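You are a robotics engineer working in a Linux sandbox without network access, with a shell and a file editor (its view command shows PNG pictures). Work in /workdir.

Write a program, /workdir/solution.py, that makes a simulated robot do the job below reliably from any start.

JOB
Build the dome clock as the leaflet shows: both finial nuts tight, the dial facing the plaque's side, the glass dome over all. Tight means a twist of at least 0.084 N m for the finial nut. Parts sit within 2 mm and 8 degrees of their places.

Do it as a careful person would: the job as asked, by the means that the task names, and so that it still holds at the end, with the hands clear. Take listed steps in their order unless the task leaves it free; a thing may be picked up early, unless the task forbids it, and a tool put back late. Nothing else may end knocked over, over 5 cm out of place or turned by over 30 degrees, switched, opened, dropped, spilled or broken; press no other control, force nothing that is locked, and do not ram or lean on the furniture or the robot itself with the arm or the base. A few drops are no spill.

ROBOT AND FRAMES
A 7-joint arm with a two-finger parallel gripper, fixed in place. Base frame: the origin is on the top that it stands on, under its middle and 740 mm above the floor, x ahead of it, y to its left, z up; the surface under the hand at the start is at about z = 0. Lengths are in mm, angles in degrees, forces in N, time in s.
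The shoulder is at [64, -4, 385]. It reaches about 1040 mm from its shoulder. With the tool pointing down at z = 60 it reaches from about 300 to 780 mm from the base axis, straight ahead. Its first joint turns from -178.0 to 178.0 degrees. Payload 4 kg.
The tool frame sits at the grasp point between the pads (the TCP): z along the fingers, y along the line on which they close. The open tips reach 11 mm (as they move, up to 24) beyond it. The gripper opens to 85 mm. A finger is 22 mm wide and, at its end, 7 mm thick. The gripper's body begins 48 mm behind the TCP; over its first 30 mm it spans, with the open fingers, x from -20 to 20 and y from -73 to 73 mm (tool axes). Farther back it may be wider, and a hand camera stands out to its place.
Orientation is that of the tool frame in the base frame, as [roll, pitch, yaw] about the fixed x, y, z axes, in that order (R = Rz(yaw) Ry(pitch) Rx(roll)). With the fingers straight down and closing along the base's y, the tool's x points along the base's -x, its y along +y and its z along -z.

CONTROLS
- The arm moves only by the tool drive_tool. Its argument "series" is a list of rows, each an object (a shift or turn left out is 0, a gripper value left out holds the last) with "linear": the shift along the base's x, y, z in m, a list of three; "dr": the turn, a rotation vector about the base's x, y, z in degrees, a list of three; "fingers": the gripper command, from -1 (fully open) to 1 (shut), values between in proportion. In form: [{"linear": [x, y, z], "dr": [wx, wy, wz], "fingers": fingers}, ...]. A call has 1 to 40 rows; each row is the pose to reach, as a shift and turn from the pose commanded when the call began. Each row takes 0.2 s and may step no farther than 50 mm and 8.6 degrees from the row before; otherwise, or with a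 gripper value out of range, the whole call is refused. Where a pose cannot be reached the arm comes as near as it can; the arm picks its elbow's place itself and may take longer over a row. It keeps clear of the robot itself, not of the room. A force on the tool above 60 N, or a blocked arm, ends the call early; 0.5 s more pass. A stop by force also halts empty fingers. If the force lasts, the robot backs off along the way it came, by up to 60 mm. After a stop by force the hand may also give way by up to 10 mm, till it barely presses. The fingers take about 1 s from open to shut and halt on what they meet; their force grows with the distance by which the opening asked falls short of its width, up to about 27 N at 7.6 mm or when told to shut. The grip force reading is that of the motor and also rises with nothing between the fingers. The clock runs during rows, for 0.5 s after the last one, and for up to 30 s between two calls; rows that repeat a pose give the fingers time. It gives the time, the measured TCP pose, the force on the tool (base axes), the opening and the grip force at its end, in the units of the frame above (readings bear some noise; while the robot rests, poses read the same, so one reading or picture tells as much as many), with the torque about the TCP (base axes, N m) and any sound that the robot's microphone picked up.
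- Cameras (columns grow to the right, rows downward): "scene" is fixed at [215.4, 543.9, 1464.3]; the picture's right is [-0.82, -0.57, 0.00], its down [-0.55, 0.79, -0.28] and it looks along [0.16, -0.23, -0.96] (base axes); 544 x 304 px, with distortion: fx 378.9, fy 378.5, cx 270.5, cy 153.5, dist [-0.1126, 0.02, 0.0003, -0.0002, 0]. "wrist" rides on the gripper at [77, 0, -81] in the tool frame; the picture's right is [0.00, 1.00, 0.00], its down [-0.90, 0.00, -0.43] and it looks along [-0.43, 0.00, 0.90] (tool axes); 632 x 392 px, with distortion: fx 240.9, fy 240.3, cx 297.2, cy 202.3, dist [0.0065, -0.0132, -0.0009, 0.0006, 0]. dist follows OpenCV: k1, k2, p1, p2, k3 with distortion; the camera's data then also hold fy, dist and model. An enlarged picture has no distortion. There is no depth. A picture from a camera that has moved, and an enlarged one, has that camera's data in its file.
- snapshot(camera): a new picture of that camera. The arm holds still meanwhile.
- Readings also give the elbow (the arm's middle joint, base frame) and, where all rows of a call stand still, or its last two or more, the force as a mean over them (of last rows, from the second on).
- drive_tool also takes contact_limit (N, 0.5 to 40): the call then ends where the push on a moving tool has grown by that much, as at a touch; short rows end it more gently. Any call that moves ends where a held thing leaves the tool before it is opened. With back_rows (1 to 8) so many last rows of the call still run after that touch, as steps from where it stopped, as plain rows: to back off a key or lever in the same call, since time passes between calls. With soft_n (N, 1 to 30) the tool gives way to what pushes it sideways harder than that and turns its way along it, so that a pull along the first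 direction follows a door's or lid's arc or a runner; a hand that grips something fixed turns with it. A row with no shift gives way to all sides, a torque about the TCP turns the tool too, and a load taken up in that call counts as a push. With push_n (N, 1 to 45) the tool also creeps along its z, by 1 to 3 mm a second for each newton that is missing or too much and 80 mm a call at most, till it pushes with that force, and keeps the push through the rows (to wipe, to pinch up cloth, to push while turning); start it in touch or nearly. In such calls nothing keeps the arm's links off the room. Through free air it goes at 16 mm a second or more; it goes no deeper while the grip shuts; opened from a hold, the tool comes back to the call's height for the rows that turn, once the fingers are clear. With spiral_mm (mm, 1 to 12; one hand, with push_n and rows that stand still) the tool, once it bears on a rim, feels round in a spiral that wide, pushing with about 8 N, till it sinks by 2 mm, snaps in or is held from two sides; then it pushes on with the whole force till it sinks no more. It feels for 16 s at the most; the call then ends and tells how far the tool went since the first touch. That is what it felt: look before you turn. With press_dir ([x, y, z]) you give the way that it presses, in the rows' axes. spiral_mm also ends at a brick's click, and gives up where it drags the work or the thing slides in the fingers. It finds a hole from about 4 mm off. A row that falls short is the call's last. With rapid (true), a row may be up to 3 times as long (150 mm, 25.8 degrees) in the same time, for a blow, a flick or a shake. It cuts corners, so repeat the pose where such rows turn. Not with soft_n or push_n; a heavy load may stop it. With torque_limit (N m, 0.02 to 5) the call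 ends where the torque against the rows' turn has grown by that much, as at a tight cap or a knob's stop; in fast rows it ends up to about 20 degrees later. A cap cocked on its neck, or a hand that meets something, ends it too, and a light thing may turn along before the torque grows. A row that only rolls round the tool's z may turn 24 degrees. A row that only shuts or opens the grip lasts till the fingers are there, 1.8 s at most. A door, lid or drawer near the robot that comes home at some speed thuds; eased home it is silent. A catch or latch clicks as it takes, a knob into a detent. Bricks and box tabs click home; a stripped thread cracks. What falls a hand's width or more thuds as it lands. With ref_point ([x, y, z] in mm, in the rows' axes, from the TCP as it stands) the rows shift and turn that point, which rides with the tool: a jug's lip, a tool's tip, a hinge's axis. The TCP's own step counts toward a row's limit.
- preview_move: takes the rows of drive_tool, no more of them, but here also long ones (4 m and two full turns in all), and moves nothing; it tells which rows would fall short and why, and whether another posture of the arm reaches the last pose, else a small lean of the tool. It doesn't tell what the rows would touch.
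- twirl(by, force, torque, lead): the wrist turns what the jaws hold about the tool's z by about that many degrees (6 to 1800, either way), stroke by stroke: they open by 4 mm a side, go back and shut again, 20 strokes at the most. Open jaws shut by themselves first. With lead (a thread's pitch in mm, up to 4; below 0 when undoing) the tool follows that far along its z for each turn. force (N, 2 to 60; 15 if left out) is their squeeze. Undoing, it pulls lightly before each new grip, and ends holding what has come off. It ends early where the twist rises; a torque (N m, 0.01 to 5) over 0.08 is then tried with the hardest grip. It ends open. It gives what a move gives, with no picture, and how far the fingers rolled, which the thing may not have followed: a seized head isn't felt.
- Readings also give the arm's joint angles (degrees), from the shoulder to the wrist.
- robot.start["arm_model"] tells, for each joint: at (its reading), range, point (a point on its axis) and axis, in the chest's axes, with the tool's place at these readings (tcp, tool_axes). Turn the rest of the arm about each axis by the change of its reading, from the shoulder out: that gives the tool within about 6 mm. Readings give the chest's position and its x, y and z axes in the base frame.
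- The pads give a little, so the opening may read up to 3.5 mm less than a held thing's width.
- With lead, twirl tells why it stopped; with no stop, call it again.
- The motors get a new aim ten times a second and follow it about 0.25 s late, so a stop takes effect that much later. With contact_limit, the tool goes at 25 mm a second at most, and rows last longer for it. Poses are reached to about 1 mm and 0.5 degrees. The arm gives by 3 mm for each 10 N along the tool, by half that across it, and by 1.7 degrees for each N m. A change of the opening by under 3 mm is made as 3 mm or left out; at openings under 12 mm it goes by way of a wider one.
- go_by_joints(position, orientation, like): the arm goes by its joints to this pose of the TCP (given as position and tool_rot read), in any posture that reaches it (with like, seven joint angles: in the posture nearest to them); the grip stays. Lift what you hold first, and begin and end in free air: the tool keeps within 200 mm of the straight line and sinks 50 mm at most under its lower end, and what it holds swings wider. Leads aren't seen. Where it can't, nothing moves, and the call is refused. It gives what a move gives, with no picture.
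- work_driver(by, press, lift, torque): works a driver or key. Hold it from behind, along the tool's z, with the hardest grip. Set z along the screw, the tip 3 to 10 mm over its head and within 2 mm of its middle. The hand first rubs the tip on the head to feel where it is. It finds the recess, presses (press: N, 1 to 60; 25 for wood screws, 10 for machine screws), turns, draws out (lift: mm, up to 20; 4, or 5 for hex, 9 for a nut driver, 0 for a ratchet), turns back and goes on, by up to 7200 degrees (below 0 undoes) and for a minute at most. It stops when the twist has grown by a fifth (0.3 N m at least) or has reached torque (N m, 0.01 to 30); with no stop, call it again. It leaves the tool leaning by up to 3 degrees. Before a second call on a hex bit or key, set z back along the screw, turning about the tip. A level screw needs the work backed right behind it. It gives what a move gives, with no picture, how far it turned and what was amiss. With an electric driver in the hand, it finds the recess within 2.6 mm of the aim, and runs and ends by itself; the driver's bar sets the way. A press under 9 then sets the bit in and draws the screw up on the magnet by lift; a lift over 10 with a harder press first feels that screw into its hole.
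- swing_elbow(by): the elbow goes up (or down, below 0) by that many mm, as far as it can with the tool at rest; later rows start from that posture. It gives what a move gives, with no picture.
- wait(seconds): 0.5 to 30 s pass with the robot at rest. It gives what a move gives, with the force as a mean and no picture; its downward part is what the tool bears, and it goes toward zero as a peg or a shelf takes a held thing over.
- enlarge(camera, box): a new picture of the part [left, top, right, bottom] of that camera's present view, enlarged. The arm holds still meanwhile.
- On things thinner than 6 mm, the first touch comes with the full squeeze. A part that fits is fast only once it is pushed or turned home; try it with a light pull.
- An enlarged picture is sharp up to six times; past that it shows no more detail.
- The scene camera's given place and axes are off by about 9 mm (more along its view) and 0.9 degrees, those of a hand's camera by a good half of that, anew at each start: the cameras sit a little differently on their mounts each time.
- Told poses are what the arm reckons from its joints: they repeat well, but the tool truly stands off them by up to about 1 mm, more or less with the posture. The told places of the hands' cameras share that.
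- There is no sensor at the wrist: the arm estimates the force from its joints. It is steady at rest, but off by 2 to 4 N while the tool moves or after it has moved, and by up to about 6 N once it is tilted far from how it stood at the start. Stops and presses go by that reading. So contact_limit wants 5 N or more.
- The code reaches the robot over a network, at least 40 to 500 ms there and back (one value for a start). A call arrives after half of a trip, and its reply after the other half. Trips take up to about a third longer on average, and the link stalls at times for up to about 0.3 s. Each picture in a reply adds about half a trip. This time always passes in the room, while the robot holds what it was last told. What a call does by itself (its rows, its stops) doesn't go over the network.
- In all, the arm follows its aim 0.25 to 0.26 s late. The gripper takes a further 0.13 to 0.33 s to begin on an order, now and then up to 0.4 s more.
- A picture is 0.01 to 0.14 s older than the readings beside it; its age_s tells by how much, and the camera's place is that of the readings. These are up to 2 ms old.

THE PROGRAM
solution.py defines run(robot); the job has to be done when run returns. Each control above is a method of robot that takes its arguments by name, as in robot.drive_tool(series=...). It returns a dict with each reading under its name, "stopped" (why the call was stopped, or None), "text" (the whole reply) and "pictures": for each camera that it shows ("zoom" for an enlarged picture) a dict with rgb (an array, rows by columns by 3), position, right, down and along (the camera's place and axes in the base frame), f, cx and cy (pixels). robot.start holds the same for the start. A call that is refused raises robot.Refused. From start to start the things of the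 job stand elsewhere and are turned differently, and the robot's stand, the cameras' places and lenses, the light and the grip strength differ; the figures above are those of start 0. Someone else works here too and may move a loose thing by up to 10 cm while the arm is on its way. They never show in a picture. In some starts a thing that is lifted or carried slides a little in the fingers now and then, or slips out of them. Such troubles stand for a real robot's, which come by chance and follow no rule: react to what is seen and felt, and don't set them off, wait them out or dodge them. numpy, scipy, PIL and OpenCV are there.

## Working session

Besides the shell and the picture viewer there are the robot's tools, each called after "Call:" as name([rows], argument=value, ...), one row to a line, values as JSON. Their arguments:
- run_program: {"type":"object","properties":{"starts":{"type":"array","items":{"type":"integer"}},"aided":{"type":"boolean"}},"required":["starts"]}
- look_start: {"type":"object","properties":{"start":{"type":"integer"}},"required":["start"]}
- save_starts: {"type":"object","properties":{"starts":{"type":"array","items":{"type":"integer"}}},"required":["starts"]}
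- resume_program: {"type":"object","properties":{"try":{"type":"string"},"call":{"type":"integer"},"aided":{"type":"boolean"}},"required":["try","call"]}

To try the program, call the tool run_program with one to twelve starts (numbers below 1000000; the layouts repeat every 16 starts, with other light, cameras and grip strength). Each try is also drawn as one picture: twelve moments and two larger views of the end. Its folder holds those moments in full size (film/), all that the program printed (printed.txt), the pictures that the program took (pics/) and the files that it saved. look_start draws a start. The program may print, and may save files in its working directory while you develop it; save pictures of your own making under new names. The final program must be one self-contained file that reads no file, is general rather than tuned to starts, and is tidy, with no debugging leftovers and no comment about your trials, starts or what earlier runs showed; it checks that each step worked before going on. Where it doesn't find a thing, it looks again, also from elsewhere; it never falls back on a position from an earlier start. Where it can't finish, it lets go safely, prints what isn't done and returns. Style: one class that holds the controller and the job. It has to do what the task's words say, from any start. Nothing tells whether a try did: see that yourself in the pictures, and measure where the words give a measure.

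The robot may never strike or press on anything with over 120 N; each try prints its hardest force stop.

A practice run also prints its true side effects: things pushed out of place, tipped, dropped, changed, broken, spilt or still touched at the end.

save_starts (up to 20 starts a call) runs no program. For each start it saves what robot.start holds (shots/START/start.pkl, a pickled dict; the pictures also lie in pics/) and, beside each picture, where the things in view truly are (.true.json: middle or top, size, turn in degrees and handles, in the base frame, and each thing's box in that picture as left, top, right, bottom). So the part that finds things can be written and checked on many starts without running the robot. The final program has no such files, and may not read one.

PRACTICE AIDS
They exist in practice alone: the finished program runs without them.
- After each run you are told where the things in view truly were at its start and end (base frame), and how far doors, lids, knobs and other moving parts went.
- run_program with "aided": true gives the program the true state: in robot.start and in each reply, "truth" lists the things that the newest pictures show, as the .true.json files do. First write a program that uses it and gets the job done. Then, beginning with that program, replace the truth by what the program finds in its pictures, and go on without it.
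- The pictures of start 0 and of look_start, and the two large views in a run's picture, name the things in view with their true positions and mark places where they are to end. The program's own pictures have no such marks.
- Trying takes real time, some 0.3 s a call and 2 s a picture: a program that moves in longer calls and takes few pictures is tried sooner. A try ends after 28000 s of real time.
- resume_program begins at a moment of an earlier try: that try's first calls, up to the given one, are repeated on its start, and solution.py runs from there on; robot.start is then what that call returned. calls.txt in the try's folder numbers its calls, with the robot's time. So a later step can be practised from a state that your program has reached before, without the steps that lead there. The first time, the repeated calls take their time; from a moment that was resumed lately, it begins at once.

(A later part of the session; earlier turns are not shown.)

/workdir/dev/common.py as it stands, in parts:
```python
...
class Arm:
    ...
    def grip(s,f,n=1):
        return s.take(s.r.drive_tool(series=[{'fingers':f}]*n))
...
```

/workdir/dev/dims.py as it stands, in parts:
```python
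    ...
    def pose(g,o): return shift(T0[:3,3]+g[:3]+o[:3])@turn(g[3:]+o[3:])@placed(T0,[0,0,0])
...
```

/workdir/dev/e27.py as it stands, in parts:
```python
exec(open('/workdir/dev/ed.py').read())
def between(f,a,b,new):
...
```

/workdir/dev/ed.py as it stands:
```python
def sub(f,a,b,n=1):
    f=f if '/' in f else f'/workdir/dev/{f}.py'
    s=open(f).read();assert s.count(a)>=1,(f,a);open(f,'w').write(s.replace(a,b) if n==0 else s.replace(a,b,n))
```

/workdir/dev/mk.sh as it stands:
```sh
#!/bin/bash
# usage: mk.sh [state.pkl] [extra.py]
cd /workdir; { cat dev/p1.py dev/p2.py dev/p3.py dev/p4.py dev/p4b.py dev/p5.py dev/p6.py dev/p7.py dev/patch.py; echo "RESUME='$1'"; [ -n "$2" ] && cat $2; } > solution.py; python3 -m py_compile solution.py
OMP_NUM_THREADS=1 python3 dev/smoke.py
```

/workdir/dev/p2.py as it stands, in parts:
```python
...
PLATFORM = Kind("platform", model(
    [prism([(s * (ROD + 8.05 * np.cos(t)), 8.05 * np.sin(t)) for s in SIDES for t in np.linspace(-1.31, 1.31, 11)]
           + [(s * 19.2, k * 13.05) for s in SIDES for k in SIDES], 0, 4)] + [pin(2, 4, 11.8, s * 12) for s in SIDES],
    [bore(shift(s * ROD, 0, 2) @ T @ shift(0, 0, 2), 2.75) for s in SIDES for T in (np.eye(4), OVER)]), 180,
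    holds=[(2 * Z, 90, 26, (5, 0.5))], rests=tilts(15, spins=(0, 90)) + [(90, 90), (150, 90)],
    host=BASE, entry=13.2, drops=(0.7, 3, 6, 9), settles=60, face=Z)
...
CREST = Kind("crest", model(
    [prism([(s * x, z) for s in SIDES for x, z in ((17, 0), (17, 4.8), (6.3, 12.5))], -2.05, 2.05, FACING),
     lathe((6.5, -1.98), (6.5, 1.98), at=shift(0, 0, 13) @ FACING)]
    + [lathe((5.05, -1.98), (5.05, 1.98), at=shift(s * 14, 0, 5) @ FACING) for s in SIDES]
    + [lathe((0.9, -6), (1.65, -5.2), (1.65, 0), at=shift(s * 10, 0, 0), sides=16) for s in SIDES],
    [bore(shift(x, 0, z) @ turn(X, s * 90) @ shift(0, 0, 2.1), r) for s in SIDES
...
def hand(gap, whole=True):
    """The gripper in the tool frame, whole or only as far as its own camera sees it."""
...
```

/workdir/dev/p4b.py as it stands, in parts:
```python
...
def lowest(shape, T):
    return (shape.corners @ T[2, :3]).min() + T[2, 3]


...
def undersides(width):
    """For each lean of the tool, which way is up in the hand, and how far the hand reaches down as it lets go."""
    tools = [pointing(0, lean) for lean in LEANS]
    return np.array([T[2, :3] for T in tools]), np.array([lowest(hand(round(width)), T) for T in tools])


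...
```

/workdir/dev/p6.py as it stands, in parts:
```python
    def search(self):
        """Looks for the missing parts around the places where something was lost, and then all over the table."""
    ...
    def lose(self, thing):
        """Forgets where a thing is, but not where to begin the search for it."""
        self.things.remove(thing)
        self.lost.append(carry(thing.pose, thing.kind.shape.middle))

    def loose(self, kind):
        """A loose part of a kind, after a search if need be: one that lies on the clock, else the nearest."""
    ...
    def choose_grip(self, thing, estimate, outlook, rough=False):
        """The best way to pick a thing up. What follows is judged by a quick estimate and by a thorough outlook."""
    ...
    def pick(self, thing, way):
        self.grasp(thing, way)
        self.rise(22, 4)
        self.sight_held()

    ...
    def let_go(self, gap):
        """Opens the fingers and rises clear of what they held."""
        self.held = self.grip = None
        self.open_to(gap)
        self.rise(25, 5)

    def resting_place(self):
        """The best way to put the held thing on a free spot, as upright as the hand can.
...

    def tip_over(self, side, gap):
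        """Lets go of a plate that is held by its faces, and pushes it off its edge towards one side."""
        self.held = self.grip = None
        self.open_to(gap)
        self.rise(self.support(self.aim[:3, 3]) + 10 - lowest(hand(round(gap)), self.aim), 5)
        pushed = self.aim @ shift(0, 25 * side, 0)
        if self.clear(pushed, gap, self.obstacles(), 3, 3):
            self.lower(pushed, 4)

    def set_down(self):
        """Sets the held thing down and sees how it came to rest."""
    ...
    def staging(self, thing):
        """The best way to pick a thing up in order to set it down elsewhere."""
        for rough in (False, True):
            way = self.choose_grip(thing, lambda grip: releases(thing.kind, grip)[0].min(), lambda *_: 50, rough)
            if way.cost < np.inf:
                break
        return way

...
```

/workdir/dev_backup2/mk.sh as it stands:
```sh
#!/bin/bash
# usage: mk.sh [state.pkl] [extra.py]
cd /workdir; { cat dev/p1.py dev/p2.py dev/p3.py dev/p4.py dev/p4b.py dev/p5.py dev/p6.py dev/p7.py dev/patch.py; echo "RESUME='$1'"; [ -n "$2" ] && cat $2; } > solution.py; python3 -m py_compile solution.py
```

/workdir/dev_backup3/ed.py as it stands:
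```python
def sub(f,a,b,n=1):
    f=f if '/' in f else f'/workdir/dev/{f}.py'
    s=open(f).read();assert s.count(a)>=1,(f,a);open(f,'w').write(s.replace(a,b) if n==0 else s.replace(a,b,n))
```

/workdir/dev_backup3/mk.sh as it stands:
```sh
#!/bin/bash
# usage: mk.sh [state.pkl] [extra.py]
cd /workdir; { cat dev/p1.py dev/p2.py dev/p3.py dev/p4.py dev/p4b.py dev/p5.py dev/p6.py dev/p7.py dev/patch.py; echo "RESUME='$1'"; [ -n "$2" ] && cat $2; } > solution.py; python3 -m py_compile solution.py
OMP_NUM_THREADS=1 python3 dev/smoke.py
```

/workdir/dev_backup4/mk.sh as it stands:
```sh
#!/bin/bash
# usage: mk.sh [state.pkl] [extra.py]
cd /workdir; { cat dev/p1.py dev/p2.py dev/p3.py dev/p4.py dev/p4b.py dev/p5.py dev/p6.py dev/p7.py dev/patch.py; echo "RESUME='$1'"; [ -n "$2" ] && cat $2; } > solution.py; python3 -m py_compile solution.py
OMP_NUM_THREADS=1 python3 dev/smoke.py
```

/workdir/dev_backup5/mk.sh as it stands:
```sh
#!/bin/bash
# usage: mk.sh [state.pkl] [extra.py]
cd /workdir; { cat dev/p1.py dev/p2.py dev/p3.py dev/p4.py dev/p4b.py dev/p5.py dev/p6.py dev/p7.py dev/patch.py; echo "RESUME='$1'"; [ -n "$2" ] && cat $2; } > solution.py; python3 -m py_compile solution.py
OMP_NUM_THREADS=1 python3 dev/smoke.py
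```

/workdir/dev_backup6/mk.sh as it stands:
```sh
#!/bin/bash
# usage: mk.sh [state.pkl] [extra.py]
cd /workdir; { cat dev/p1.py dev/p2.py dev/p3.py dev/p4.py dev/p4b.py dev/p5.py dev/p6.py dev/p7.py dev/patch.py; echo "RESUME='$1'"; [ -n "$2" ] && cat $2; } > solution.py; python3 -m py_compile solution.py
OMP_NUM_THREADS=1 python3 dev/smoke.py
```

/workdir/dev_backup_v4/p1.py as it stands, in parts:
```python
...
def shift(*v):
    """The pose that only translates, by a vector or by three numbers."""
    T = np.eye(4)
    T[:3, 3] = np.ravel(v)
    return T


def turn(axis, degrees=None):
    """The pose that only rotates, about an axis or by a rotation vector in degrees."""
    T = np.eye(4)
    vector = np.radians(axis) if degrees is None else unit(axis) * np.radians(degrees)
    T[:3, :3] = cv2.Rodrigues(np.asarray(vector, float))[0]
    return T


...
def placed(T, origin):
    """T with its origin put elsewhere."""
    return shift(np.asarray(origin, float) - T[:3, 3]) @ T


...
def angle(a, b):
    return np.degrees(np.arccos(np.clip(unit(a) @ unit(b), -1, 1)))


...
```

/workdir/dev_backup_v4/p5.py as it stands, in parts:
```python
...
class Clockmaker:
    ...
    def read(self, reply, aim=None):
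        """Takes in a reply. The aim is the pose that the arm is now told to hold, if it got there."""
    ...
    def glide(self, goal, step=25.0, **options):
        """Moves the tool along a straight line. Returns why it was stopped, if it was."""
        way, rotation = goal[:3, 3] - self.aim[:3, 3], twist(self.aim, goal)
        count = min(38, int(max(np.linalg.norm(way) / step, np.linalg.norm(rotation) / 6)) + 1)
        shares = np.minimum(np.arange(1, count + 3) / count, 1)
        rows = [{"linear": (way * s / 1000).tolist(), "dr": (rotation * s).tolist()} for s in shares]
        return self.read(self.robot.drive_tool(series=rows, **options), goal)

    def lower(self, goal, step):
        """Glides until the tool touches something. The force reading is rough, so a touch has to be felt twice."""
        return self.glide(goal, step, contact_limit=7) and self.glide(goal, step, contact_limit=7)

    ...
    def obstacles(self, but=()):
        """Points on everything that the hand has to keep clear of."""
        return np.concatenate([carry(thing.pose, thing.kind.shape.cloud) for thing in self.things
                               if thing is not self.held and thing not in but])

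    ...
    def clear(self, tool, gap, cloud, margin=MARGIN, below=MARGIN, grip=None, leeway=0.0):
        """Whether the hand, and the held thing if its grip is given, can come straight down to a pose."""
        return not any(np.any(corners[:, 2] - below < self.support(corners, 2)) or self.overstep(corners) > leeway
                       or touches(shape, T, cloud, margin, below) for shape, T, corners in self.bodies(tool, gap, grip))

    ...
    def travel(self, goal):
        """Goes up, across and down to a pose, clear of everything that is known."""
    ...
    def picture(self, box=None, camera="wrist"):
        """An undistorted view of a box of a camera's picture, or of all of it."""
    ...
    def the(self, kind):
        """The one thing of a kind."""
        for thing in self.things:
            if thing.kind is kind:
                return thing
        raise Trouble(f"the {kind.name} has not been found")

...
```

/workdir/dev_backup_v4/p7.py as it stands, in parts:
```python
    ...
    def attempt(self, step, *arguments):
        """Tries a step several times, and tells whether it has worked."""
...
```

```bash
cd /workdir && python3 - <<'E'
exec(open('dev/ed.py').read())
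sub('p6','''    def tip_over(self, side, gap):
        """Lets go of a plate that is held by its faces, and pushes it off its edge towards one side."""
        self.held = self.grip = None
''','''    def tip_over(self, push, gap):
        """Lets go of a plate that is held by its faces, and pushes it off its edge with a finger."""
        cloud = self.obstacles()
        self.held = self.grip = None
''')
sub('p6','''        pushed = self.aim @ shift(0, 25 * side, 0)
        if self.clear(pushed, gap, self.obstacles(), 3, 3):
            self.lower(pushed, 4)
''','''        if self.clear(shift(push) @ self.aim, gap, cloud, 3, 3):
            self.lower(shift(push) @ self.aim, 4)
''')
sub('p6','''            self.things.remove(thing)
            self.tip_over(-np.sign(sideways), way.gap + 4)
''','''            push = -25 * np.sign(sideways) * way.tool[:3, 1]
            self.tip_over(push, way.gap + 4)
            way.spot = way.spot + push / 2
''')
E
cat > dev/x_tip.py <<'E'

def main(c):
    """Takes the crest by its faces, sets it down (on some starts first the old way), then goes on towards the post."""
    L=c.robot.log
    c.attempt(c.take_stock)
    old=round(c.things[1].pose[0,3])%3>0
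    def show(tag):
        c.picture()
        t=[t for t in c.things if t.kind is CREST]
        L('== TEST',tag,[(t.pose[:3,3].round(),round(angle(t.pose[:3,2],Z)),round(angle(t.pose[:3,1],Z))) for t in t],[(x['centre'],x['tilt']) for x in c.robot.truth if 'crest' in x['name']])
    def first():
        t=c.loose(CREST)
        way=c.choose_grip(t,lambda g:abs(g.pitch) if g.width<6 else np.inf,lambda *_:0)
        c.pick(t,way)
        G=globals();R=G['releases'];face=CREST.face
        if old:
            def releases(kind,grip):
                ups,_=undersides(grip.width);tilt=np.degrees(np.arccos(np.clip(ups@grip.hold[:3,2],-1,1)));cost,h=R(kind,grip)
                return cost+190+3*np.abs(tilt-90),h
            G['releases']=releases;CREST.face=0*Z
        try: c.set_down()
        finally: G['releases']=R;CREST.face=face
    c.attempt(first);show(f'first old={old}')
    def again():
        t=c.loose(CREST);c.pick(t,c.staging(t));c.set_down()
    for i in range(3):
        c.attempt(again);show(f'again {i}')
        if c.the(CREST).pose[2,3]>19: break
    def platform():
        t=c.loose(PLATFORM)
        c.pick(t,c.choose_grip(t,lambda g:abs(g.pitch),lambda *_:0))
        way=c.resting_place()
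        c.travel(shift(Z*70)@way.tool)
        roll=50*(1 if old else -1)
        T=placed(way.tool@turn(X,roll),way.tool[:3,3]+70*Z);c.glide(T)
        c.lower(shift(Z*(2-lowest(hand(36),T)))@T,3)
        c.let_go(40);c.glide(shift(Z*40)@c.aim);c.glide(placed(way.tool,c.aim[:3,3]));c.lose(t);c.search()
    def showp(tag):
        c.picture();L('== TEST',tag,[(t.pose[:3,3].round(),round(angle(t.pose[:3,2],Z))) for t in c.things if t.kind is PLATFORM],[(x['centre'],x['tilt']) for x in c.robot.truth if 'platform' in x['name']])
    try:
        platform();showp('platform rolled')
        for i in range(3):
            t=c.loose(PLATFORM)
            if angle(t.pose[:3,2],Z)<5: break
            c.attempt(lambda:(c.pick(c.loose(PLATFORM),c.staging(c.loose(PLATFORM))),c.set_down()));showp(f'platform again {i}')
    except Trouble as e: L('!! platform test',e)
    c.attempt(c.retire)
E
bash dev/mk.sh "" dev/x_tip.py
```

```text
(no output)
```

Call:
run_program(starts=[237,229,231,232,234,236,239,240], aided=true)

```text
start 237: the program ran to its end; ended at 770 s after 381 calls; force stops 0; side effects: none; picture: runs/041_start237/film.png
truly, at the start (base frame, mm): dome clock base middle [470.0, 214.0, 50.0], turned -4.0 degrees; guard cup middle [367.0, -43.0, 7.0], turned 6.0 degrees; pendulum carrier middle [506.0, 324.0, 29.0], turned -94.0 degrees; pendulum ball middle [468.0, 107.0, 8.0], turned -162.0 degrees; column plinth middle [513.0, 7.0, 5.0], turned 45.0 degrees; fluted column middle [235.0, 280.0, 37.0], turned 0.0 degrees; fluted column middle [310.0, 280.0, 37.0], turned 0.0 degrees; clock platform middle [667.0, 171.0, 25.0], turned 2.0 degrees; dome clock movement middle [665.0, -18.0, 27.0], turned -13.0 degrees; dial crest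 middle [710.0, 232.0, 27.0], turned 2.0 degrees; glass dome middle [824.0, 207.0, 89.0], turned 8.0 degrees; finial nut middle [454.0, 5.0, 7.0], turned 18.0 degrees; finial nut middle [812.0, 378.0, 7.0], turned 93.0 degrees; movement parts board middle [666.0, 201.0, 11.0], turned 2.0 degrees; pendulum parts board middle [280.0, 195.0, 13.0], turned 0.0 degrees
truly, at the end (base frame, mm): dome clock base middle [470.0, 214.0, 50.0], turned -4.0 degrees; guard cup middle [367.0, -43.0, 7.0], turned 6.0 degrees; pendulum carrier middle [506.0, 324.0, 29.0], turned -94.0 degrees; pendulum ball middle [468.0, 107.0, 8.0], turned -162.0 degrees; column plinth middle [513.0, 7.0, 5.0], turned 45.0 degrees; fluted column middle [310.0, 280.0, 37.0], turned 0.0 degrees; clock platform middle [480.0, -109.0, 6.0], turned -52.0 degrees; dome clock movement middle [665.0, -18.0, 27.0], turned -13.0 degrees; dial crest middle [326.0, 180.0, 23.0], turned -166.0 degrees; glass dome middle [824.0, 207.0, 89.0], turned 8.0 degrees; finial nut middle [454.0, 5.0, 7.0], turned 18.0 degrees; movement parts board middle [666.0, 201.0, 11.0], turned 2.0 degrees; pendulum parts board middle [280.0, 195.0, 13.0], turned 0.0 degrees
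MB 239 calls 381 cpu 72

start 229: the program ran to its end; ended at 771 s after 424 calls; force stops 0; side effects: none; picture: runs/041_start229/film.png
truly, at the start (base frame, mm): dome clock base middle [464.0, 123.0, 50.0], turned -133.0 degrees; guard cup middle [539.0, 199.0, 12.0], turned 6.0 degrees; pendulum carrier middle [678.0, 251.0, 38.0], turned -141.0 degrees; pendulum ball middle [308.0, 163.0, 8.0], turned -166.0 degrees; pendulum ball middle [602.0, 375.0, 17.0], turned -21.0 degrees; pendulum ball middle [608.0, 81.0, 8.0], turned 120.0 degrees; column plinth middle [436.0, 340.0, 5.0], turned 35.0 degrees; fluted column middle [743.0, 260.0, 37.0], turned -118.0 degrees; column plinth middle [535.0, 375.0, 5.0], turned 31.0 degrees; fluted column middle [708.0, 194.0, 37.0], turned -118.0 degrees; clock platform middle [350.0, -11.0, 25.0], turned -133.0 degrees; dome clock movement middle [354.0, 221.0, 27.0], turned -122.0 degrees; dial crest middle [364.0, -84.0, 27.0], turned -133.0 degrees; glass dome middle [288.0, -243.0, 89.0], turned 161.0 degrees; finial nut middle [450.0, -140.0, 7.0], turned -159.0 degrees; finial nut middle [538.0, -8.0, 7.0], turned -23.0 degrees
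truly, at the end (base frame, mm): dome clock base middle [464.0, 123.0, 50.0], turned -133.0 degrees; guard cup middle [539.0, 199.0, 12.0], turned 6.0 degrees; pendulum carrier middle [663.0, 194.0, 36.0], turned -135.0 degrees; pendulum ball middle [308.0, 163.0, 8.0], turned -166.0 degrees; column plinth middle [436.0, 340.0, 5.0], turned 35.0 degrees; fluted column middle [743.0, 260.0, 37.0], turned -118.0 degrees; fluted column middle [708.0, 194.0, 37.0], turned -118.0 degrees; clock platform middle [278.0, 391.0, 6.0], turned -118.0 degrees; dome clock movement middle [354.0, 221.0, 27.0], turned -122.0 degrees; dial crest middle [611.0, 223.0, 23.0], turned -151.0 degrees; glass dome middle [288.0, -243.0, 89.0], turned 161.0 degrees; pendulum parts board middle [647.0, 260.0, 13.0], turned -118.0 degrees; movement parts board middle [372.0, -31.0, 11.0], turned -133.0 degrees
MB 266 calls 424 cpu 74

start 231: the program ran to its end; ended at 713 s after 372 calls; force stops 0; side effects: none; picture: runs/041_start231/film.png
truly, at the start (base frame, mm): dome clock base middle [473.0, 149.0, 50.0], turned -134.0 degrees; guard cup middle [716.0, 288.0, 16.0], turned -80.0 degrees; pendulum carrier middle [517.0, 480.0, 29.0], turned 50.0 degrees; pendulum ball middle [571.0, 274.0, 17.0], turned -88.0 degrees; pendulum ball middle [499.0, 422.0, 8.0], turned -160.0 degrees; pendulum ball middle [658.0, 391.0, 8.0], turned 50.0 degrees; pendulum ball middle [303.0, 265.0, 8.0], turned -170.0 degrees; column plinth middle [648.0, 430.0, 5.0], turned 144.0 degrees; fluted column middle [668.0, 272.0, 37.0], turned -135.0 degrees; column plinth middle [749.0, 203.0, 5.0], turned -153.0 degrees; fluted column middle [615.0, 219.0, 37.0], turned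 -135.0 degrees; clock platform middle [305.0, 49.0, 25.0], turned -136.0 degrees; dome clock movement middle [172.0, 259.0, 27.0], turned 43.0 degrees; dial crest middle [315.0, -25.0, 27.0], turned -136.0 degrees; glass dome middle [196.0, -125.0, 89.0], turned 152.0 degrees; finial nut middle [310.0, 196.0, 7.0], turned -108.0 degrees
truly, at the end (base frame, mm): dome clock base middle [473.0, 149.0, 50.0], turned -134.0 degrees; guard cup middle [716.0, 288.0, 16.0], turned -80.0 degrees; pendulum carrier middle [517.0, 480.0, 29.0], turned 50.0 degrees; pendulum ball middle [571.0, 274.0, 17.0], turned -88.0 degrees; pendulum ball middle [499.0, 422.0, 8.0], turned -160.0 degrees; pendulum ball middle [658.0, 391.0, 8.0], turned 50.0 degrees; pendulum ball middle [303.0, 266.0, 8.0], turned -170.0 degrees; column plinth middle [648.0, 430.0, 5.0], turned 144.0 degrees; fluted column middle [668.0, 272.0, 37.0], turned -135.0 degrees; column plinth middle [749.0, 203.0, 5.0], turned -153.0 degrees; fluted column middle [615.0, 219.0, 37.0], turned -135.0 degrees; clock platform middle [281.0, 394.0, 6.0], turned -111.0 degrees; dome clock movement middle [172.0, 259.0, 27.0], turned 43.0 degrees; dial crest middle [533.0, 277.0, 23.0], turned -91.0 degrees; glass dome middle [196.0, -125.0, 89.0], turned 152.0 degrees; finial nut middle [310.0, 196.0, 7.0], turned -108.0 degrees
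MB 239 calls 372 cpu 68

start 232: the program ran to its end; ended at 745 s after 378 calls; force stops 0; side effects: none; picture: runs/041_start232/film.png
truly, at the start (base frame, mm): dome clock base middle [368.0, 58.0, 50.0], turned 134.0 degrees; guard cup middle [435.0, -56.0, 7.0], turned 99.0 degrees; pendulum carrier middle [689.0, 220.0, 27.0], turned 68.0 degrees; pendulum ball middle [605.0, 136.0, 17.0], turned -143.0 degrees; pendulum ball middle [482.0, -3.0, 8.0], turned 17.0 degrees; pendulum ball middle [501.0, 209.0, 17.0], turned 14.0 degrees; pendulum ball middle [723.0, 122.0, 8.0], turned -165.0 degrees; column plinth middle [346.0, 223.0, 5.0], turned 122.0 degrees; fluted column middle [668.0, 131.0, 37.0], turned -135.0 degrees; column plinth middle [738.0, 53.0, 5.0], turned -127.0 degrees; fluted column middle [615.0, 78.0, 37.0], turned -135.0 degrees; clock platform middle [286.0, -88.0, 25.0], turned -135.0 degrees; dome clock movement middle [395.0, -230.0, 27.0], turned 56.0 degrees; dial crest middle [298.0, -162.0, 27.0], turned -135.0 degrees; glass dome middle [141.0, -224.0, 89.0], turned 119.0 degrees; finial nut middle [299.0, 129.0, 7.0], turned -80.0 degrees
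truly, at the end (base frame, mm): dome clock base middle [368.0, 58.0, 50.0], turned 134.0 degrees; guard cup middle [435.0, -56.0, 7.0], turned 99.0 degrees; pendulum carrier middle [689.0, 220.0, 27.0], turned 68.0 degrees; pendulum ball middle [605.0, 136.0, 17.0], turned -143.0 degrees; pendulum ball middle [482.0, -3.0, 8.0], turned 17.0 degrees; pendulum ball middle [501.0, 209.0, 17.0], turned 14.0 degrees; pendulum ball middle [723.0, 122.0, 8.0], turned -165.0 degrees; column plinth middle [346.0, 223.0, 5.0], turned 122.0 degrees; fluted column middle [668.0, 131.0, 37.0], turned -135.0 degrees; column plinth middle [738.0, 53.0, 5.0], turned -127.0 degrees; fluted column middle [615.0, 78.0, 37.0], turned -135.0 degrees; clock platform middle [315.0, -394.0, 6.0], turned -140.0 degrees; dome clock movement middle [395.0, -230.0, 27.0], turned 56.0 degrees; dial crest middle [532.0, 136.0, 23.0], turned -170.0 degrees; glass dome middle [141.0, -224.0, 89.0], turned 119.0 degrees; finial nut middle [299.0, 129.0, 7.0], turned -80.0 degrees
MB 238 calls 378 cpu 66

start 234: the program ran to its end; ended at 703 s after 367 calls; force stops 0; side effects: none; picture: runs/041_start234/film.png
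truly, at the start (base frame, mm): dome clock base middle [486.0, 269.0, 50.0], turned 0.0 degrees; guard cup middle [89.0, 344.0, 7.0], turned -58.0 degrees; pendulum carrier middle [534.0, 160.0, 29.0], turned -151.0 degrees; pendulum ball middle [318.0, 283.0, 17.0], turned 62.0 degrees; pendulum ball middle [220.0, 169.0, 8.0], turned 26.0 degrees; pendulum ball middle [478.0, 357.0, 8.0], turned 73.0 degrees; pendulum ball middle [376.0, 412.0, 17.0], turned 16.0 degrees; column plinth middle [368.0, 73.0, 5.0], turned 117.0 degrees; fluted column middle [246.0, 417.0, 37.0], turned -8.0 degrees; column plinth middle [278.0, 140.0, 5.0], turned 21.0 degrees; fluted column middle [320.0, 407.0, 37.0], turned -8.0 degrees; clock platform middle [663.0, 232.0, 25.0], turned 0.0 degrees; dome clock movement middle [736.0, 168.0, 36.0], turned -4.0 degrees; dial crest middle [707.0, 292.0, 27.0], turned 0.0 degrees; glass dome middle [855.0, 197.0, 89.0], turned 31.0 degrees; finial nut middle [685.0, 420.0, 7.0], turned -150.0 degrees
truly, at the end (base frame, mm): dome clock base middle [486.0, 269.0, 50.0], turned 0.0 degrees; pendulum carrier middle [534.0, 160.0, 29.0], turned -151.0 degrees; pendulum ball middle [318.0, 283.0, 17.0], turned 62.0 degrees; pendulum ball middle [220.0, 169.0, 8.0], turned 26.0 degrees; pendulum ball middle [376.0, 412.0, 17.0], turned 16.0 degrees; column plinth middle [368.0, 73.0, 5.0], turned 117.0 degrees; fluted column middle [246.0, 417.0, 37.0], turned -8.0 degrees; column plinth middle [278.0, 140.0, 5.0], turned 21.0 degrees; fluted column middle [320.0, 407.0, 37.0], turned -8.0 degrees; clock platform middle [515.0, 23.0, 6.0], turned 16.0 degrees; dome clock movement middle [736.0, 168.0, 36.0], turned -4.0 degrees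; dial crest middle [324.0, 307.0, 23.0], turned 9.0 degrees; glass dome middle [855.0, 197.0, 89.0], turned 31.0 degrees; finial nut middle [685.0, 420.0, 7.0], turned -150.0 degrees; finial nut middle [575.0, 386.0, 7.0], turned 16.0 degrees; movement parts board middle [663.0, 262.0, 11.0], turned 0.0 degrees
MB 255 calls 367 cpu 72

start 236: the program ran to its end; ended at 776 s after 345 calls; force stops 0; side effects: none; picture: runs/041_start236/film.png
truly, at the start (base frame, mm): dome clock base middle [259.0, 412.0, 50.0], turned -169.0 degrees; guard cup middle [94.0, 404.0, 7.0], turned 142.0 degrees; pendulum carrier middle [116.0, 346.0, 29.0], turned -80.0 degrees; pendulum ball middle [419.0, 541.0, 8.0], turned -24.0 degrees; pendulum ball middle [326.0, 625.0, 17.0], turned 73.0 degrees; pendulum ball middle [146.0, 486.0, 8.0], turned 152.0 degrees; pendulum ball middle [274.0, 754.0, 8.0], turned 105.0 degrees; column plinth middle [369.0, 373.0, 5.0], turned -174.0 degrees; fluted column middle [367.0, 659.0, 37.0], turned -85.0 degrees; column plinth middle [452.0, 655.0, 5.0], turned -137.0 degrees; fluted column middle [373.0, 584.0, 37.0], turned -85.0 degrees; clock platform middle [265.0, 240.0, 25.0], turned -90.0 degrees; dome clock movement middle [458.0, 151.0, 27.0], turned 165.0 degrees; dial crest middle [325.0, 196.0, 27.0], turned -90.0 degrees; glass dome middle [226.0, 40.0, 89.0], turned -74.0 degrees; finial nut middle [143.0, 428.0, 7.0], turned 48.0 degrees
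truly, at the end (base frame, mm): dome clock base middle [259.0, 412.0, 50.0], turned -169.0 degrees; guard cup middle [94.0, 404.0, 7.0], turned 142.0 degrees; pendulum carrier middle [116.0, 346.0, 29.0], turned -80.0 degrees; pendulum ball middle [326.0, 625.0, 17.0], turned 73.0 degrees; pendulum ball middle [146.0, 486.0, 8.0], turned 152.0 degrees; pendulum ball middle [274.0, 754.0, 8.0], turned 105.0 degrees; fluted column middle [367.0, 659.0, 37.0], turned -85.0 degrees; column plinth middle [452.0, 655.0, 5.0], turned -137.0 degrees; fluted column middle [373.0, 584.0, 37.0], turned -85.0 degrees; clock platform middle [499.0, -25.0, 6.0], turned -96.0 degrees; dome clock movement middle [458.0, 151.0, 27.0], turned 165.0 degrees; dial crest middle [275.0, 559.0, 23.0], turned 130.0 degrees; glass dome middle [226.0, 40.0, 89.0], turned -74.0 degrees; finial nut middle [143.0, 428.0, 7.0], turned 48.0 degrees; finial nut middle [407.0, 443.0, 7.0], turned 6.0 degrees; movement parts board middle [295.0, 240.0, 11.0], turned -90.0 degrees
MB 239 calls 345 cpu 61

start 239: the program ran to its end; ended at 659 s after 345 calls; force stops 0; side effects: none; picture: runs/041_start239/film.png
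truly, at the start (base frame, mm): dome clock base middle [455.0, 37.0, 50.0], turned -131.0 degrees; guard cup middle [660.0, 73.0, 7.0], turned -49.0 degrees; pendulum carrier middle [579.0, 268.0, 36.0], turned -2.0 degrees; pendulum ball middle [557.0, 380.0, 8.0], turned 106.0 degrees; pendulum ball middle [499.0, 168.0, 8.0], turned 46.0 degrees; pendulum ball middle [579.0, -2.0, 8.0], turned 80.0 degrees; pendulum ball middle [587.0, -48.0, 8.0], turned 49.0 degrees; column plinth middle [524.0, -34.0, 5.0], turned 80.0 degrees; fluted column middle [679.0, 239.0, 37.0], turned -119.0 degrees; column plinth middle [506.0, 258.0, 14.0], turned 67.0 degrees; fluted column middle [642.0, 174.0, 37.0], turned -119.0 degrees; clock platform middle [322.0, -53.0, 25.0], turned -135.0 degrees; dome clock movement middle [363.0, 182.0, 27.0], turned -168.0 degrees; dial crest middle [333.0, -126.0, 27.0], turned -135.0 degrees; glass dome middle [228.0, -219.0, 89.0], turned 61.0 degrees; finial nut middle [381.0, -257.0, 7.0], turned -6.0 degrees
truly, at the end (base frame, mm): dome clock base middle [455.0, 37.0, 50.0], turned -131.0 degrees; guard cup middle [660.0, 73.0, 7.0], turned -49.0 degrees; pendulum carrier middle [579.0, 268.0, 36.0], turned -2.0 degrees; pendulum ball middle [557.0, 380.0, 8.0], turned 106.0 degrees; pendulum ball middle [499.0, 168.0, 8.0], turned 46.0 degrees; pendulum ball middle [579.0, -2.0, 8.0], turned 80.0 degrees; pendulum ball middle [587.0, -48.0, 8.0], turned 49.0 degrees; column plinth middle [524.0, -34.0, 5.0], turned 80.0 degrees; fluted column middle [679.0, 239.0, 37.0], turned -119.0 degrees; column plinth middle [506.0, 258.0, 14.0], turned 67.0 degrees; fluted column middle [642.0, 174.0, 37.0], turned -119.0 degrees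; clock platform middle [395.0, 303.0, 6.0], turned -139.0 degrees; dome clock movement middle [363.0, 182.0, 27.0], turned -168.0 degrees; dial crest middle [549.0, 206.0, 23.0], turned -51.0 degrees; glass dome middle [228.0, -219.0, 89.0], turned 61.0 degrees; finial nut middle [284.0, 75.0, 7.0], turned 26.0 degrees
MB 238 calls 345 cpu 73

start 240: the program ran to its end; ended at 807 s after 388 calls; force stops 0; side effects: none; picture: runs/041_start240/film.png
truly, at the start (base frame, mm): dome clock base middle [486.0, 109.0, 50.0], turned -45.0 degrees; guard cup middle [626.0, 142.0, 7.0], turned 10.0 degrees; pendulum carrier middle [629.0, 357.0, 38.0], turned 113.0 degrees; pendulum ball middle [706.0, 404.0, 8.0], turned -39.0 degrees; pendulum ball middle [370.0, 238.0, 8.0], turned 60.0 degrees; pendulum ball middle [523.0, 470.0, 8.0], turned 22.0 degrees; pendulum ball middle [471.0, 386.0, 8.0], turned 162.0 degrees; column plinth middle [440.0, 239.0, 5.0], turned 80.0 degrees; fluted column middle [668.0, 272.0, 37.0], turned -135.0 degrees; column plinth middle [407.0, 194.0, 5.0], turned 137.0 degrees; fluted column middle [615.0, 219.0, 37.0], turned -135.0 degrees; clock platform middle [295.0, 51.0, 25.0], turned -135.0 degrees; dome clock movement middle [300.0, 298.0, 27.0], turned -152.0 degrees; dial crest middle [307.0, -22.0, 27.0], turned -135.0 degrees; glass dome middle [304.0, -209.0, 89.0], turned -170.0 degrees; finial nut middle [453.0, -45.0, 7.0], turned -30.0 degrees
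truly, at the end (base frame, mm): dome clock base middle [486.0, 109.0, 50.0], turned -45.0 degrees; guard cup middle [626.0, 142.0, 7.0], turned 10.0 degrees; pendulum carrier middle [629.0, 357.0, 38.0], turned 113.0 degrees; pendulum ball middle [706.0, 404.0, 8.0], turned -39.0 degrees; pendulum ball middle [370.0, 238.0, 8.0], turned 60.0 degrees; pendulum ball middle [523.0, 470.0, 8.0], turned 22.0 degrees; pendulum ball middle [471.0, 386.0, 8.0], turned 162.0 degrees; column plinth middle [440.0, 239.0, 5.0], turned 80.0 degrees; column plinth middle [407.0, 194.0, 5.0], turned 137.0 degrees; clock platform middle [262.0, 453.0, 6.0], turned -118.0 degrees; dome clock movement middle [249.0, 340.0, 27.0], turned -152.0 degrees; dial crest middle [532.0, 278.0, 23.0], turned -91.0 degrees; glass dome middle [304.0, -209.0, 89.0], turned -170.0 degrees; finial nut middle [453.0, -45.0, 7.0], turned -30.0 degrees; finial nut middle [298.0, 112.0, 16.0], turned -17.0 degrees; pendulum parts board middle [576.0, 301.0, 13.0], turned -135.0 degrees
MB 242 calls 388 cpu 83
```

```bash
cd /workdir && for s in 237 229 231 232 234 236 239 240; do echo "-- $s"; dev/lg 041_start$s 0 9999 'TEST|TROUBLE|!!|== search|== pick|STOP' 170; done
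```

```text
-- 237
[219] == pick crest [706.47 232.68 20.08] tilt 0 c7 pitch0 hold[-0. 0. 30.38] gap13 lean0/-0 cpu 53
[260] == search cpu 56
[289] == TEST first old=True [(array([ 489. -129. 2.]) 90 0)] [([483 -128 2] 90)]
[289] == pick crest [ 489.41 -128.97 2.32] tilt 90 c255 pitch90 hold[ 5. 0. 22.44] gap47 lean-0/0 cpu 60
[325] == TEST again 0 [(array([324. 186. 23.]) 90 0)] [([326 180 23] 90)]
[325] == pick platform [665.94 171.57 18.97] tilt 0 c15 pitch0 hold[-0. 0. 21.03] gap35 lean-0/-0 cpu 69
[353] == search cpu 70
[380] == TEST platform rolled [(array([ 479. -109. 0.]) 1)] [([480 -109 6] 0)]
-- 229
[274] == pick crest [363.18 -85.67 20.17] tilt 0 c10 pitch0 hold[-0. 0. 30.38] gap13 lean0/-0 cpu 55
[312] == search cpu 60
[335] == TEST first old=True [(array([300. 374. 2.]) 90 0)] [([303 381 2] 90)]
[335] == pick crest [300.17 374.03 2.39] tilt 90 c254 pitch-90 hold[-5. 0. 22.44] gap47 lean-0/0 cpu 63
[370] == TEST again 0 [(array([613. 216. 23.]) 90 0)] [([611 223 23] 90)]
[370] == pick platform [349.34 -11 19.09] tilt 0 c14 pitch0 hold[-0. 0. 21.03] gap35 lean-0/0 cpu 70
[396] == search cpu 71
[423] == TEST platform rolled [(array([278. 390. 0.]) 0)] [([278 391 6] 0)]
-- 231
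[207] == pick crest [315.83 -24.33 20.13] tilt 0 c25 pitch5 hold[ 0.96 0. 30.34] gap13 lean-5/0 cpu 47
[245] == TEST first old=True [(array([296. 405. 7.]) 0 90)] [([295 405 13] 0)]
[245] == pick crest [295.52 405.01 6.54] tilt 0 c268 pitch15 hold[-5.71 0. 24.27] gap47 lean-15/-0 cpu 51
[265] . drive 10 L7} [302 367 29] [179 -65 99] F [-0 -0 0] g 38 q [15 81 -2 120 75 -67 23] STOP row 7: touch
[266] . drive 7 L7} [301 367 29] [-179 -65 99] F [0 -0 4] g 38 q [15 81 -2 120 75 -67 22] STOP row 3: touch
[283] == TEST again 0 [(array([299. 386. 2.]) 90 0)] [([300 379 2] 90)]
[283] == pick crest [299.37 385.72 2.12] tilt 90 c253 pitch90 hold[ 5. 0. 22.44] gap47 lean-0/0 cpu 55
[319] == TEST again 1 [(array([540. 277. 23.]) 90 0)] [([533 277 23] 90)]
[319] == pick platform [304.77 48.48 19.03] tilt 0 c24 pitch5 hold[ 0.17 0. 21.03] gap35 lean-5/-0 cpu 63
[344] == search cpu 65
[371] == TEST platform rolled [(array([281. 393. 0.]) 0)] [([281 394 6] 0)]
-- 232
[208] == pick crest [ 297.31 -163.15 20.13] tilt 0 c15 pitch0 hold[-0. 0. 30.38] gap13 lean-0/0 cpu 44
[244] == search cpu 49
[273] == TEST first old=True [(array([ 217. -431. 2.]) 90 0)] [([213 -426 2] 90)]
[273] == pick crest [ 217.42 -431 2.43] tilt 90 c253 pitch-90 hold[-5. 0. 22.44] gap47 lean0/-0 cpu 53
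[311] == TEST again 0 [(array([533. 129. 24.]) 90 0)] [([532 136 23] 90)]
[311] == pick platform [286.51 -88.98 19.03] tilt 0 c32 pitch-10 hold[-0.35 0. 21. ] gap35 lean10/0 cpu 59
[351] == search cpu 63
[377] == TEST platform rolled [(array([ 315. -395. 1.]) 0)] [([315 -394 6] 0)]
-- 234
[212] == pick crest [707.62 292.11 20 ] tilt 0 c4 pitch0 hold[-0. 0. 30.38] gap13 lean0/-0 cpu 51
[252] == search cpu 57
[279] == TEST first old=True [(array([492. 20. 3.]) 90 0)] [([488 15 2] 90)]
[279] == pick crest [492.41 20.13 2.55] tilt 90 c253 pitch-90 hold[-5. 0. 22.44] gap47 lean0/0 cpu 61
[314] == TEST again 0 [(array([323. 314. 23.]) 90 180)] [([324 307 23] 90)]
[314] == pick platform [662.83 232.37 19.01] tilt 0 c4 pitch0 hold[-0. 0. 21.03] gap35 lean0/0 cpu 68
[337] == search cpu 69
[366] == TEST platform rolled [(array([514. 23. 0.]) 2)] [([515 23 6] 0)]
-- 236
[216] == pick crest [324.89 195.75 20.15] tilt 0 c5 pitch0 hold[-0. 0. 30.38] gap13 lean-0/0 cpu 46
[254] == TEST first old=False [(array([484. -19. 2.]) 90 0)] [([491 -18 2] 90)]
[254] == pick crest [484.15 -19.36 2.22] tilt 90 c255 pitch-90 hold[-5. 0. 22.44] gap47 lean0/0 cpu 49
[291] == TEST again 0 [(array([280. 563. 23.]) 90 0)] [([275 559 23] 90)]
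[291] == pick platform [264.71 239.96 19.06] tilt 0 c11 pitch0 hold[-0. 0. 21.03] gap35 lean0/-0 cpu 57
[316] == search cpu 58
[344] == TEST platform rolled [(array([499. -25. 0.]) 1)] [([499 -25 6] 0)]
-- 239
[209] == pick crest [ 333 -128.35 20.12] tilt 0 c14 pitch0 hold[-0. 0. 30.38] gap13 lean0/0 cpu 54
[252] == TEST first old=False [(array([377. 342. 2.]) 90 0)] [([371 346 2] 90)]
[252] == pick crest [377.35 342.02 2.26] tilt 90 c253 pitch-90 hold[-5. 0. 22.44] gap47 lean0/-0 cpu 58
[290] == TEST again 0 [(array([555. 209. 23.]) 90 0)] [([549 206 23] 90)]
[290] == pick platform [322.64 -54.36 19.02] tilt 0 c14 pitch0 hold[-0. 0. 21.03] gap35 lean0/-0 cpu 67
[317] == search cpu 69
[344] == TEST platform rolled [(array([396. 303. 0.]) 2)] [([395 303 6] 0)]
-- 240
[212] == pick crest [306.41 -22.06 20.13] tilt 0 c25 pitch5 hold[ 0.96 0. 30.34] gap13 lean-5/0 cpu 55
[249] == search cpu 60
[287] == TEST first old=True [(array([278. 456. 2.]) 90 180)] [([274 451 2] 90)]
[287] == pick crest [278.03 455 2.35] tilt 90 c256 pitch90 hold[ 5. 0. 22.44] gap47 lean0/0 cpu 68
[322] == TEST again 0 [(array([538. 279. 23.]) 90 0)] [([532 278 23] 90)]
[322] == pick platform [295.11 51.65 19.04] tilt 0 c24 pitch5 hold[ 0.17 0. 21.03] gap35 lean-5/-0 cpu 75
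[346] == search cpu 76
[387] == TEST platform rolled [(array([261. 454. 0.]) 2)] [([262 453 6] 0)]
```

```bash
cd /workdir && cat > dev/x_tip.py <<'E'

def main(c):
    """Stands the crest on its curved edge, then goes on towards the post."""
    L=c.robot.log
    c.attempt(c.take_stock)
    def show(tag):
        c.picture()
        t=[t for t in c.things if t.kind is CREST]
        L('== TEST',tag,[(t.pose[:3,3].round(),round(angle(t.pose[:3,2],Z)),round(angle(t.pose[:3,1],Z))) for t in t],[(x['centre'],x['tilt']) for x in c.robot.truth if 'crest' in x['name']])
    def first():
        t=c.loose(CREST)
        def most(g):
            ups,_=undersides(g.width);return np.degrees(np.arccos(np.clip(ups@g.hold[:3,2],-1,1))).max()
        way=c.choose_grip(t,lambda g:10*max(0,112-most(g)) if g.width<6 else np.inf,lambda *_:0)
        c.pick(t,way)
        G=globals();R=G['releases'];face=CREST.face
        def releases(kind,grip):
            ups,_=undersides(grip.width);tilt=np.degrees(np.arccos(np.clip(ups@grip.hold[:3,2],-1,1)));cost,h=R(kind,grip)
            return cost+190+20*np.abs(tilt-145),h
        G['releases']=releases;CREST.face=0*Z
        o=c.open_to
        def open_to(g):
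            if 10<g<20 and not c.held: o(8);c.robot.wait(seconds=1)
            o(g)
        c.open_to=open_to
        try: c.set_down()
        finally: G['releases']=R;CREST.face=face;c.open_to=o
    c.attempt(first);show('first')
    def again():
        t=c.loose(CREST);c.pick(t,c.staging(t));c.set_down()
    for i in range(3):
        if abs(c.the(CREST).pose[2,1])>.9: break
        c.attempt(again);show(f'again {i}')
    c.attempt(c.retire)
E
bash dev/mk.sh "" dev/x_tip.py
```

```text
(no output)
```

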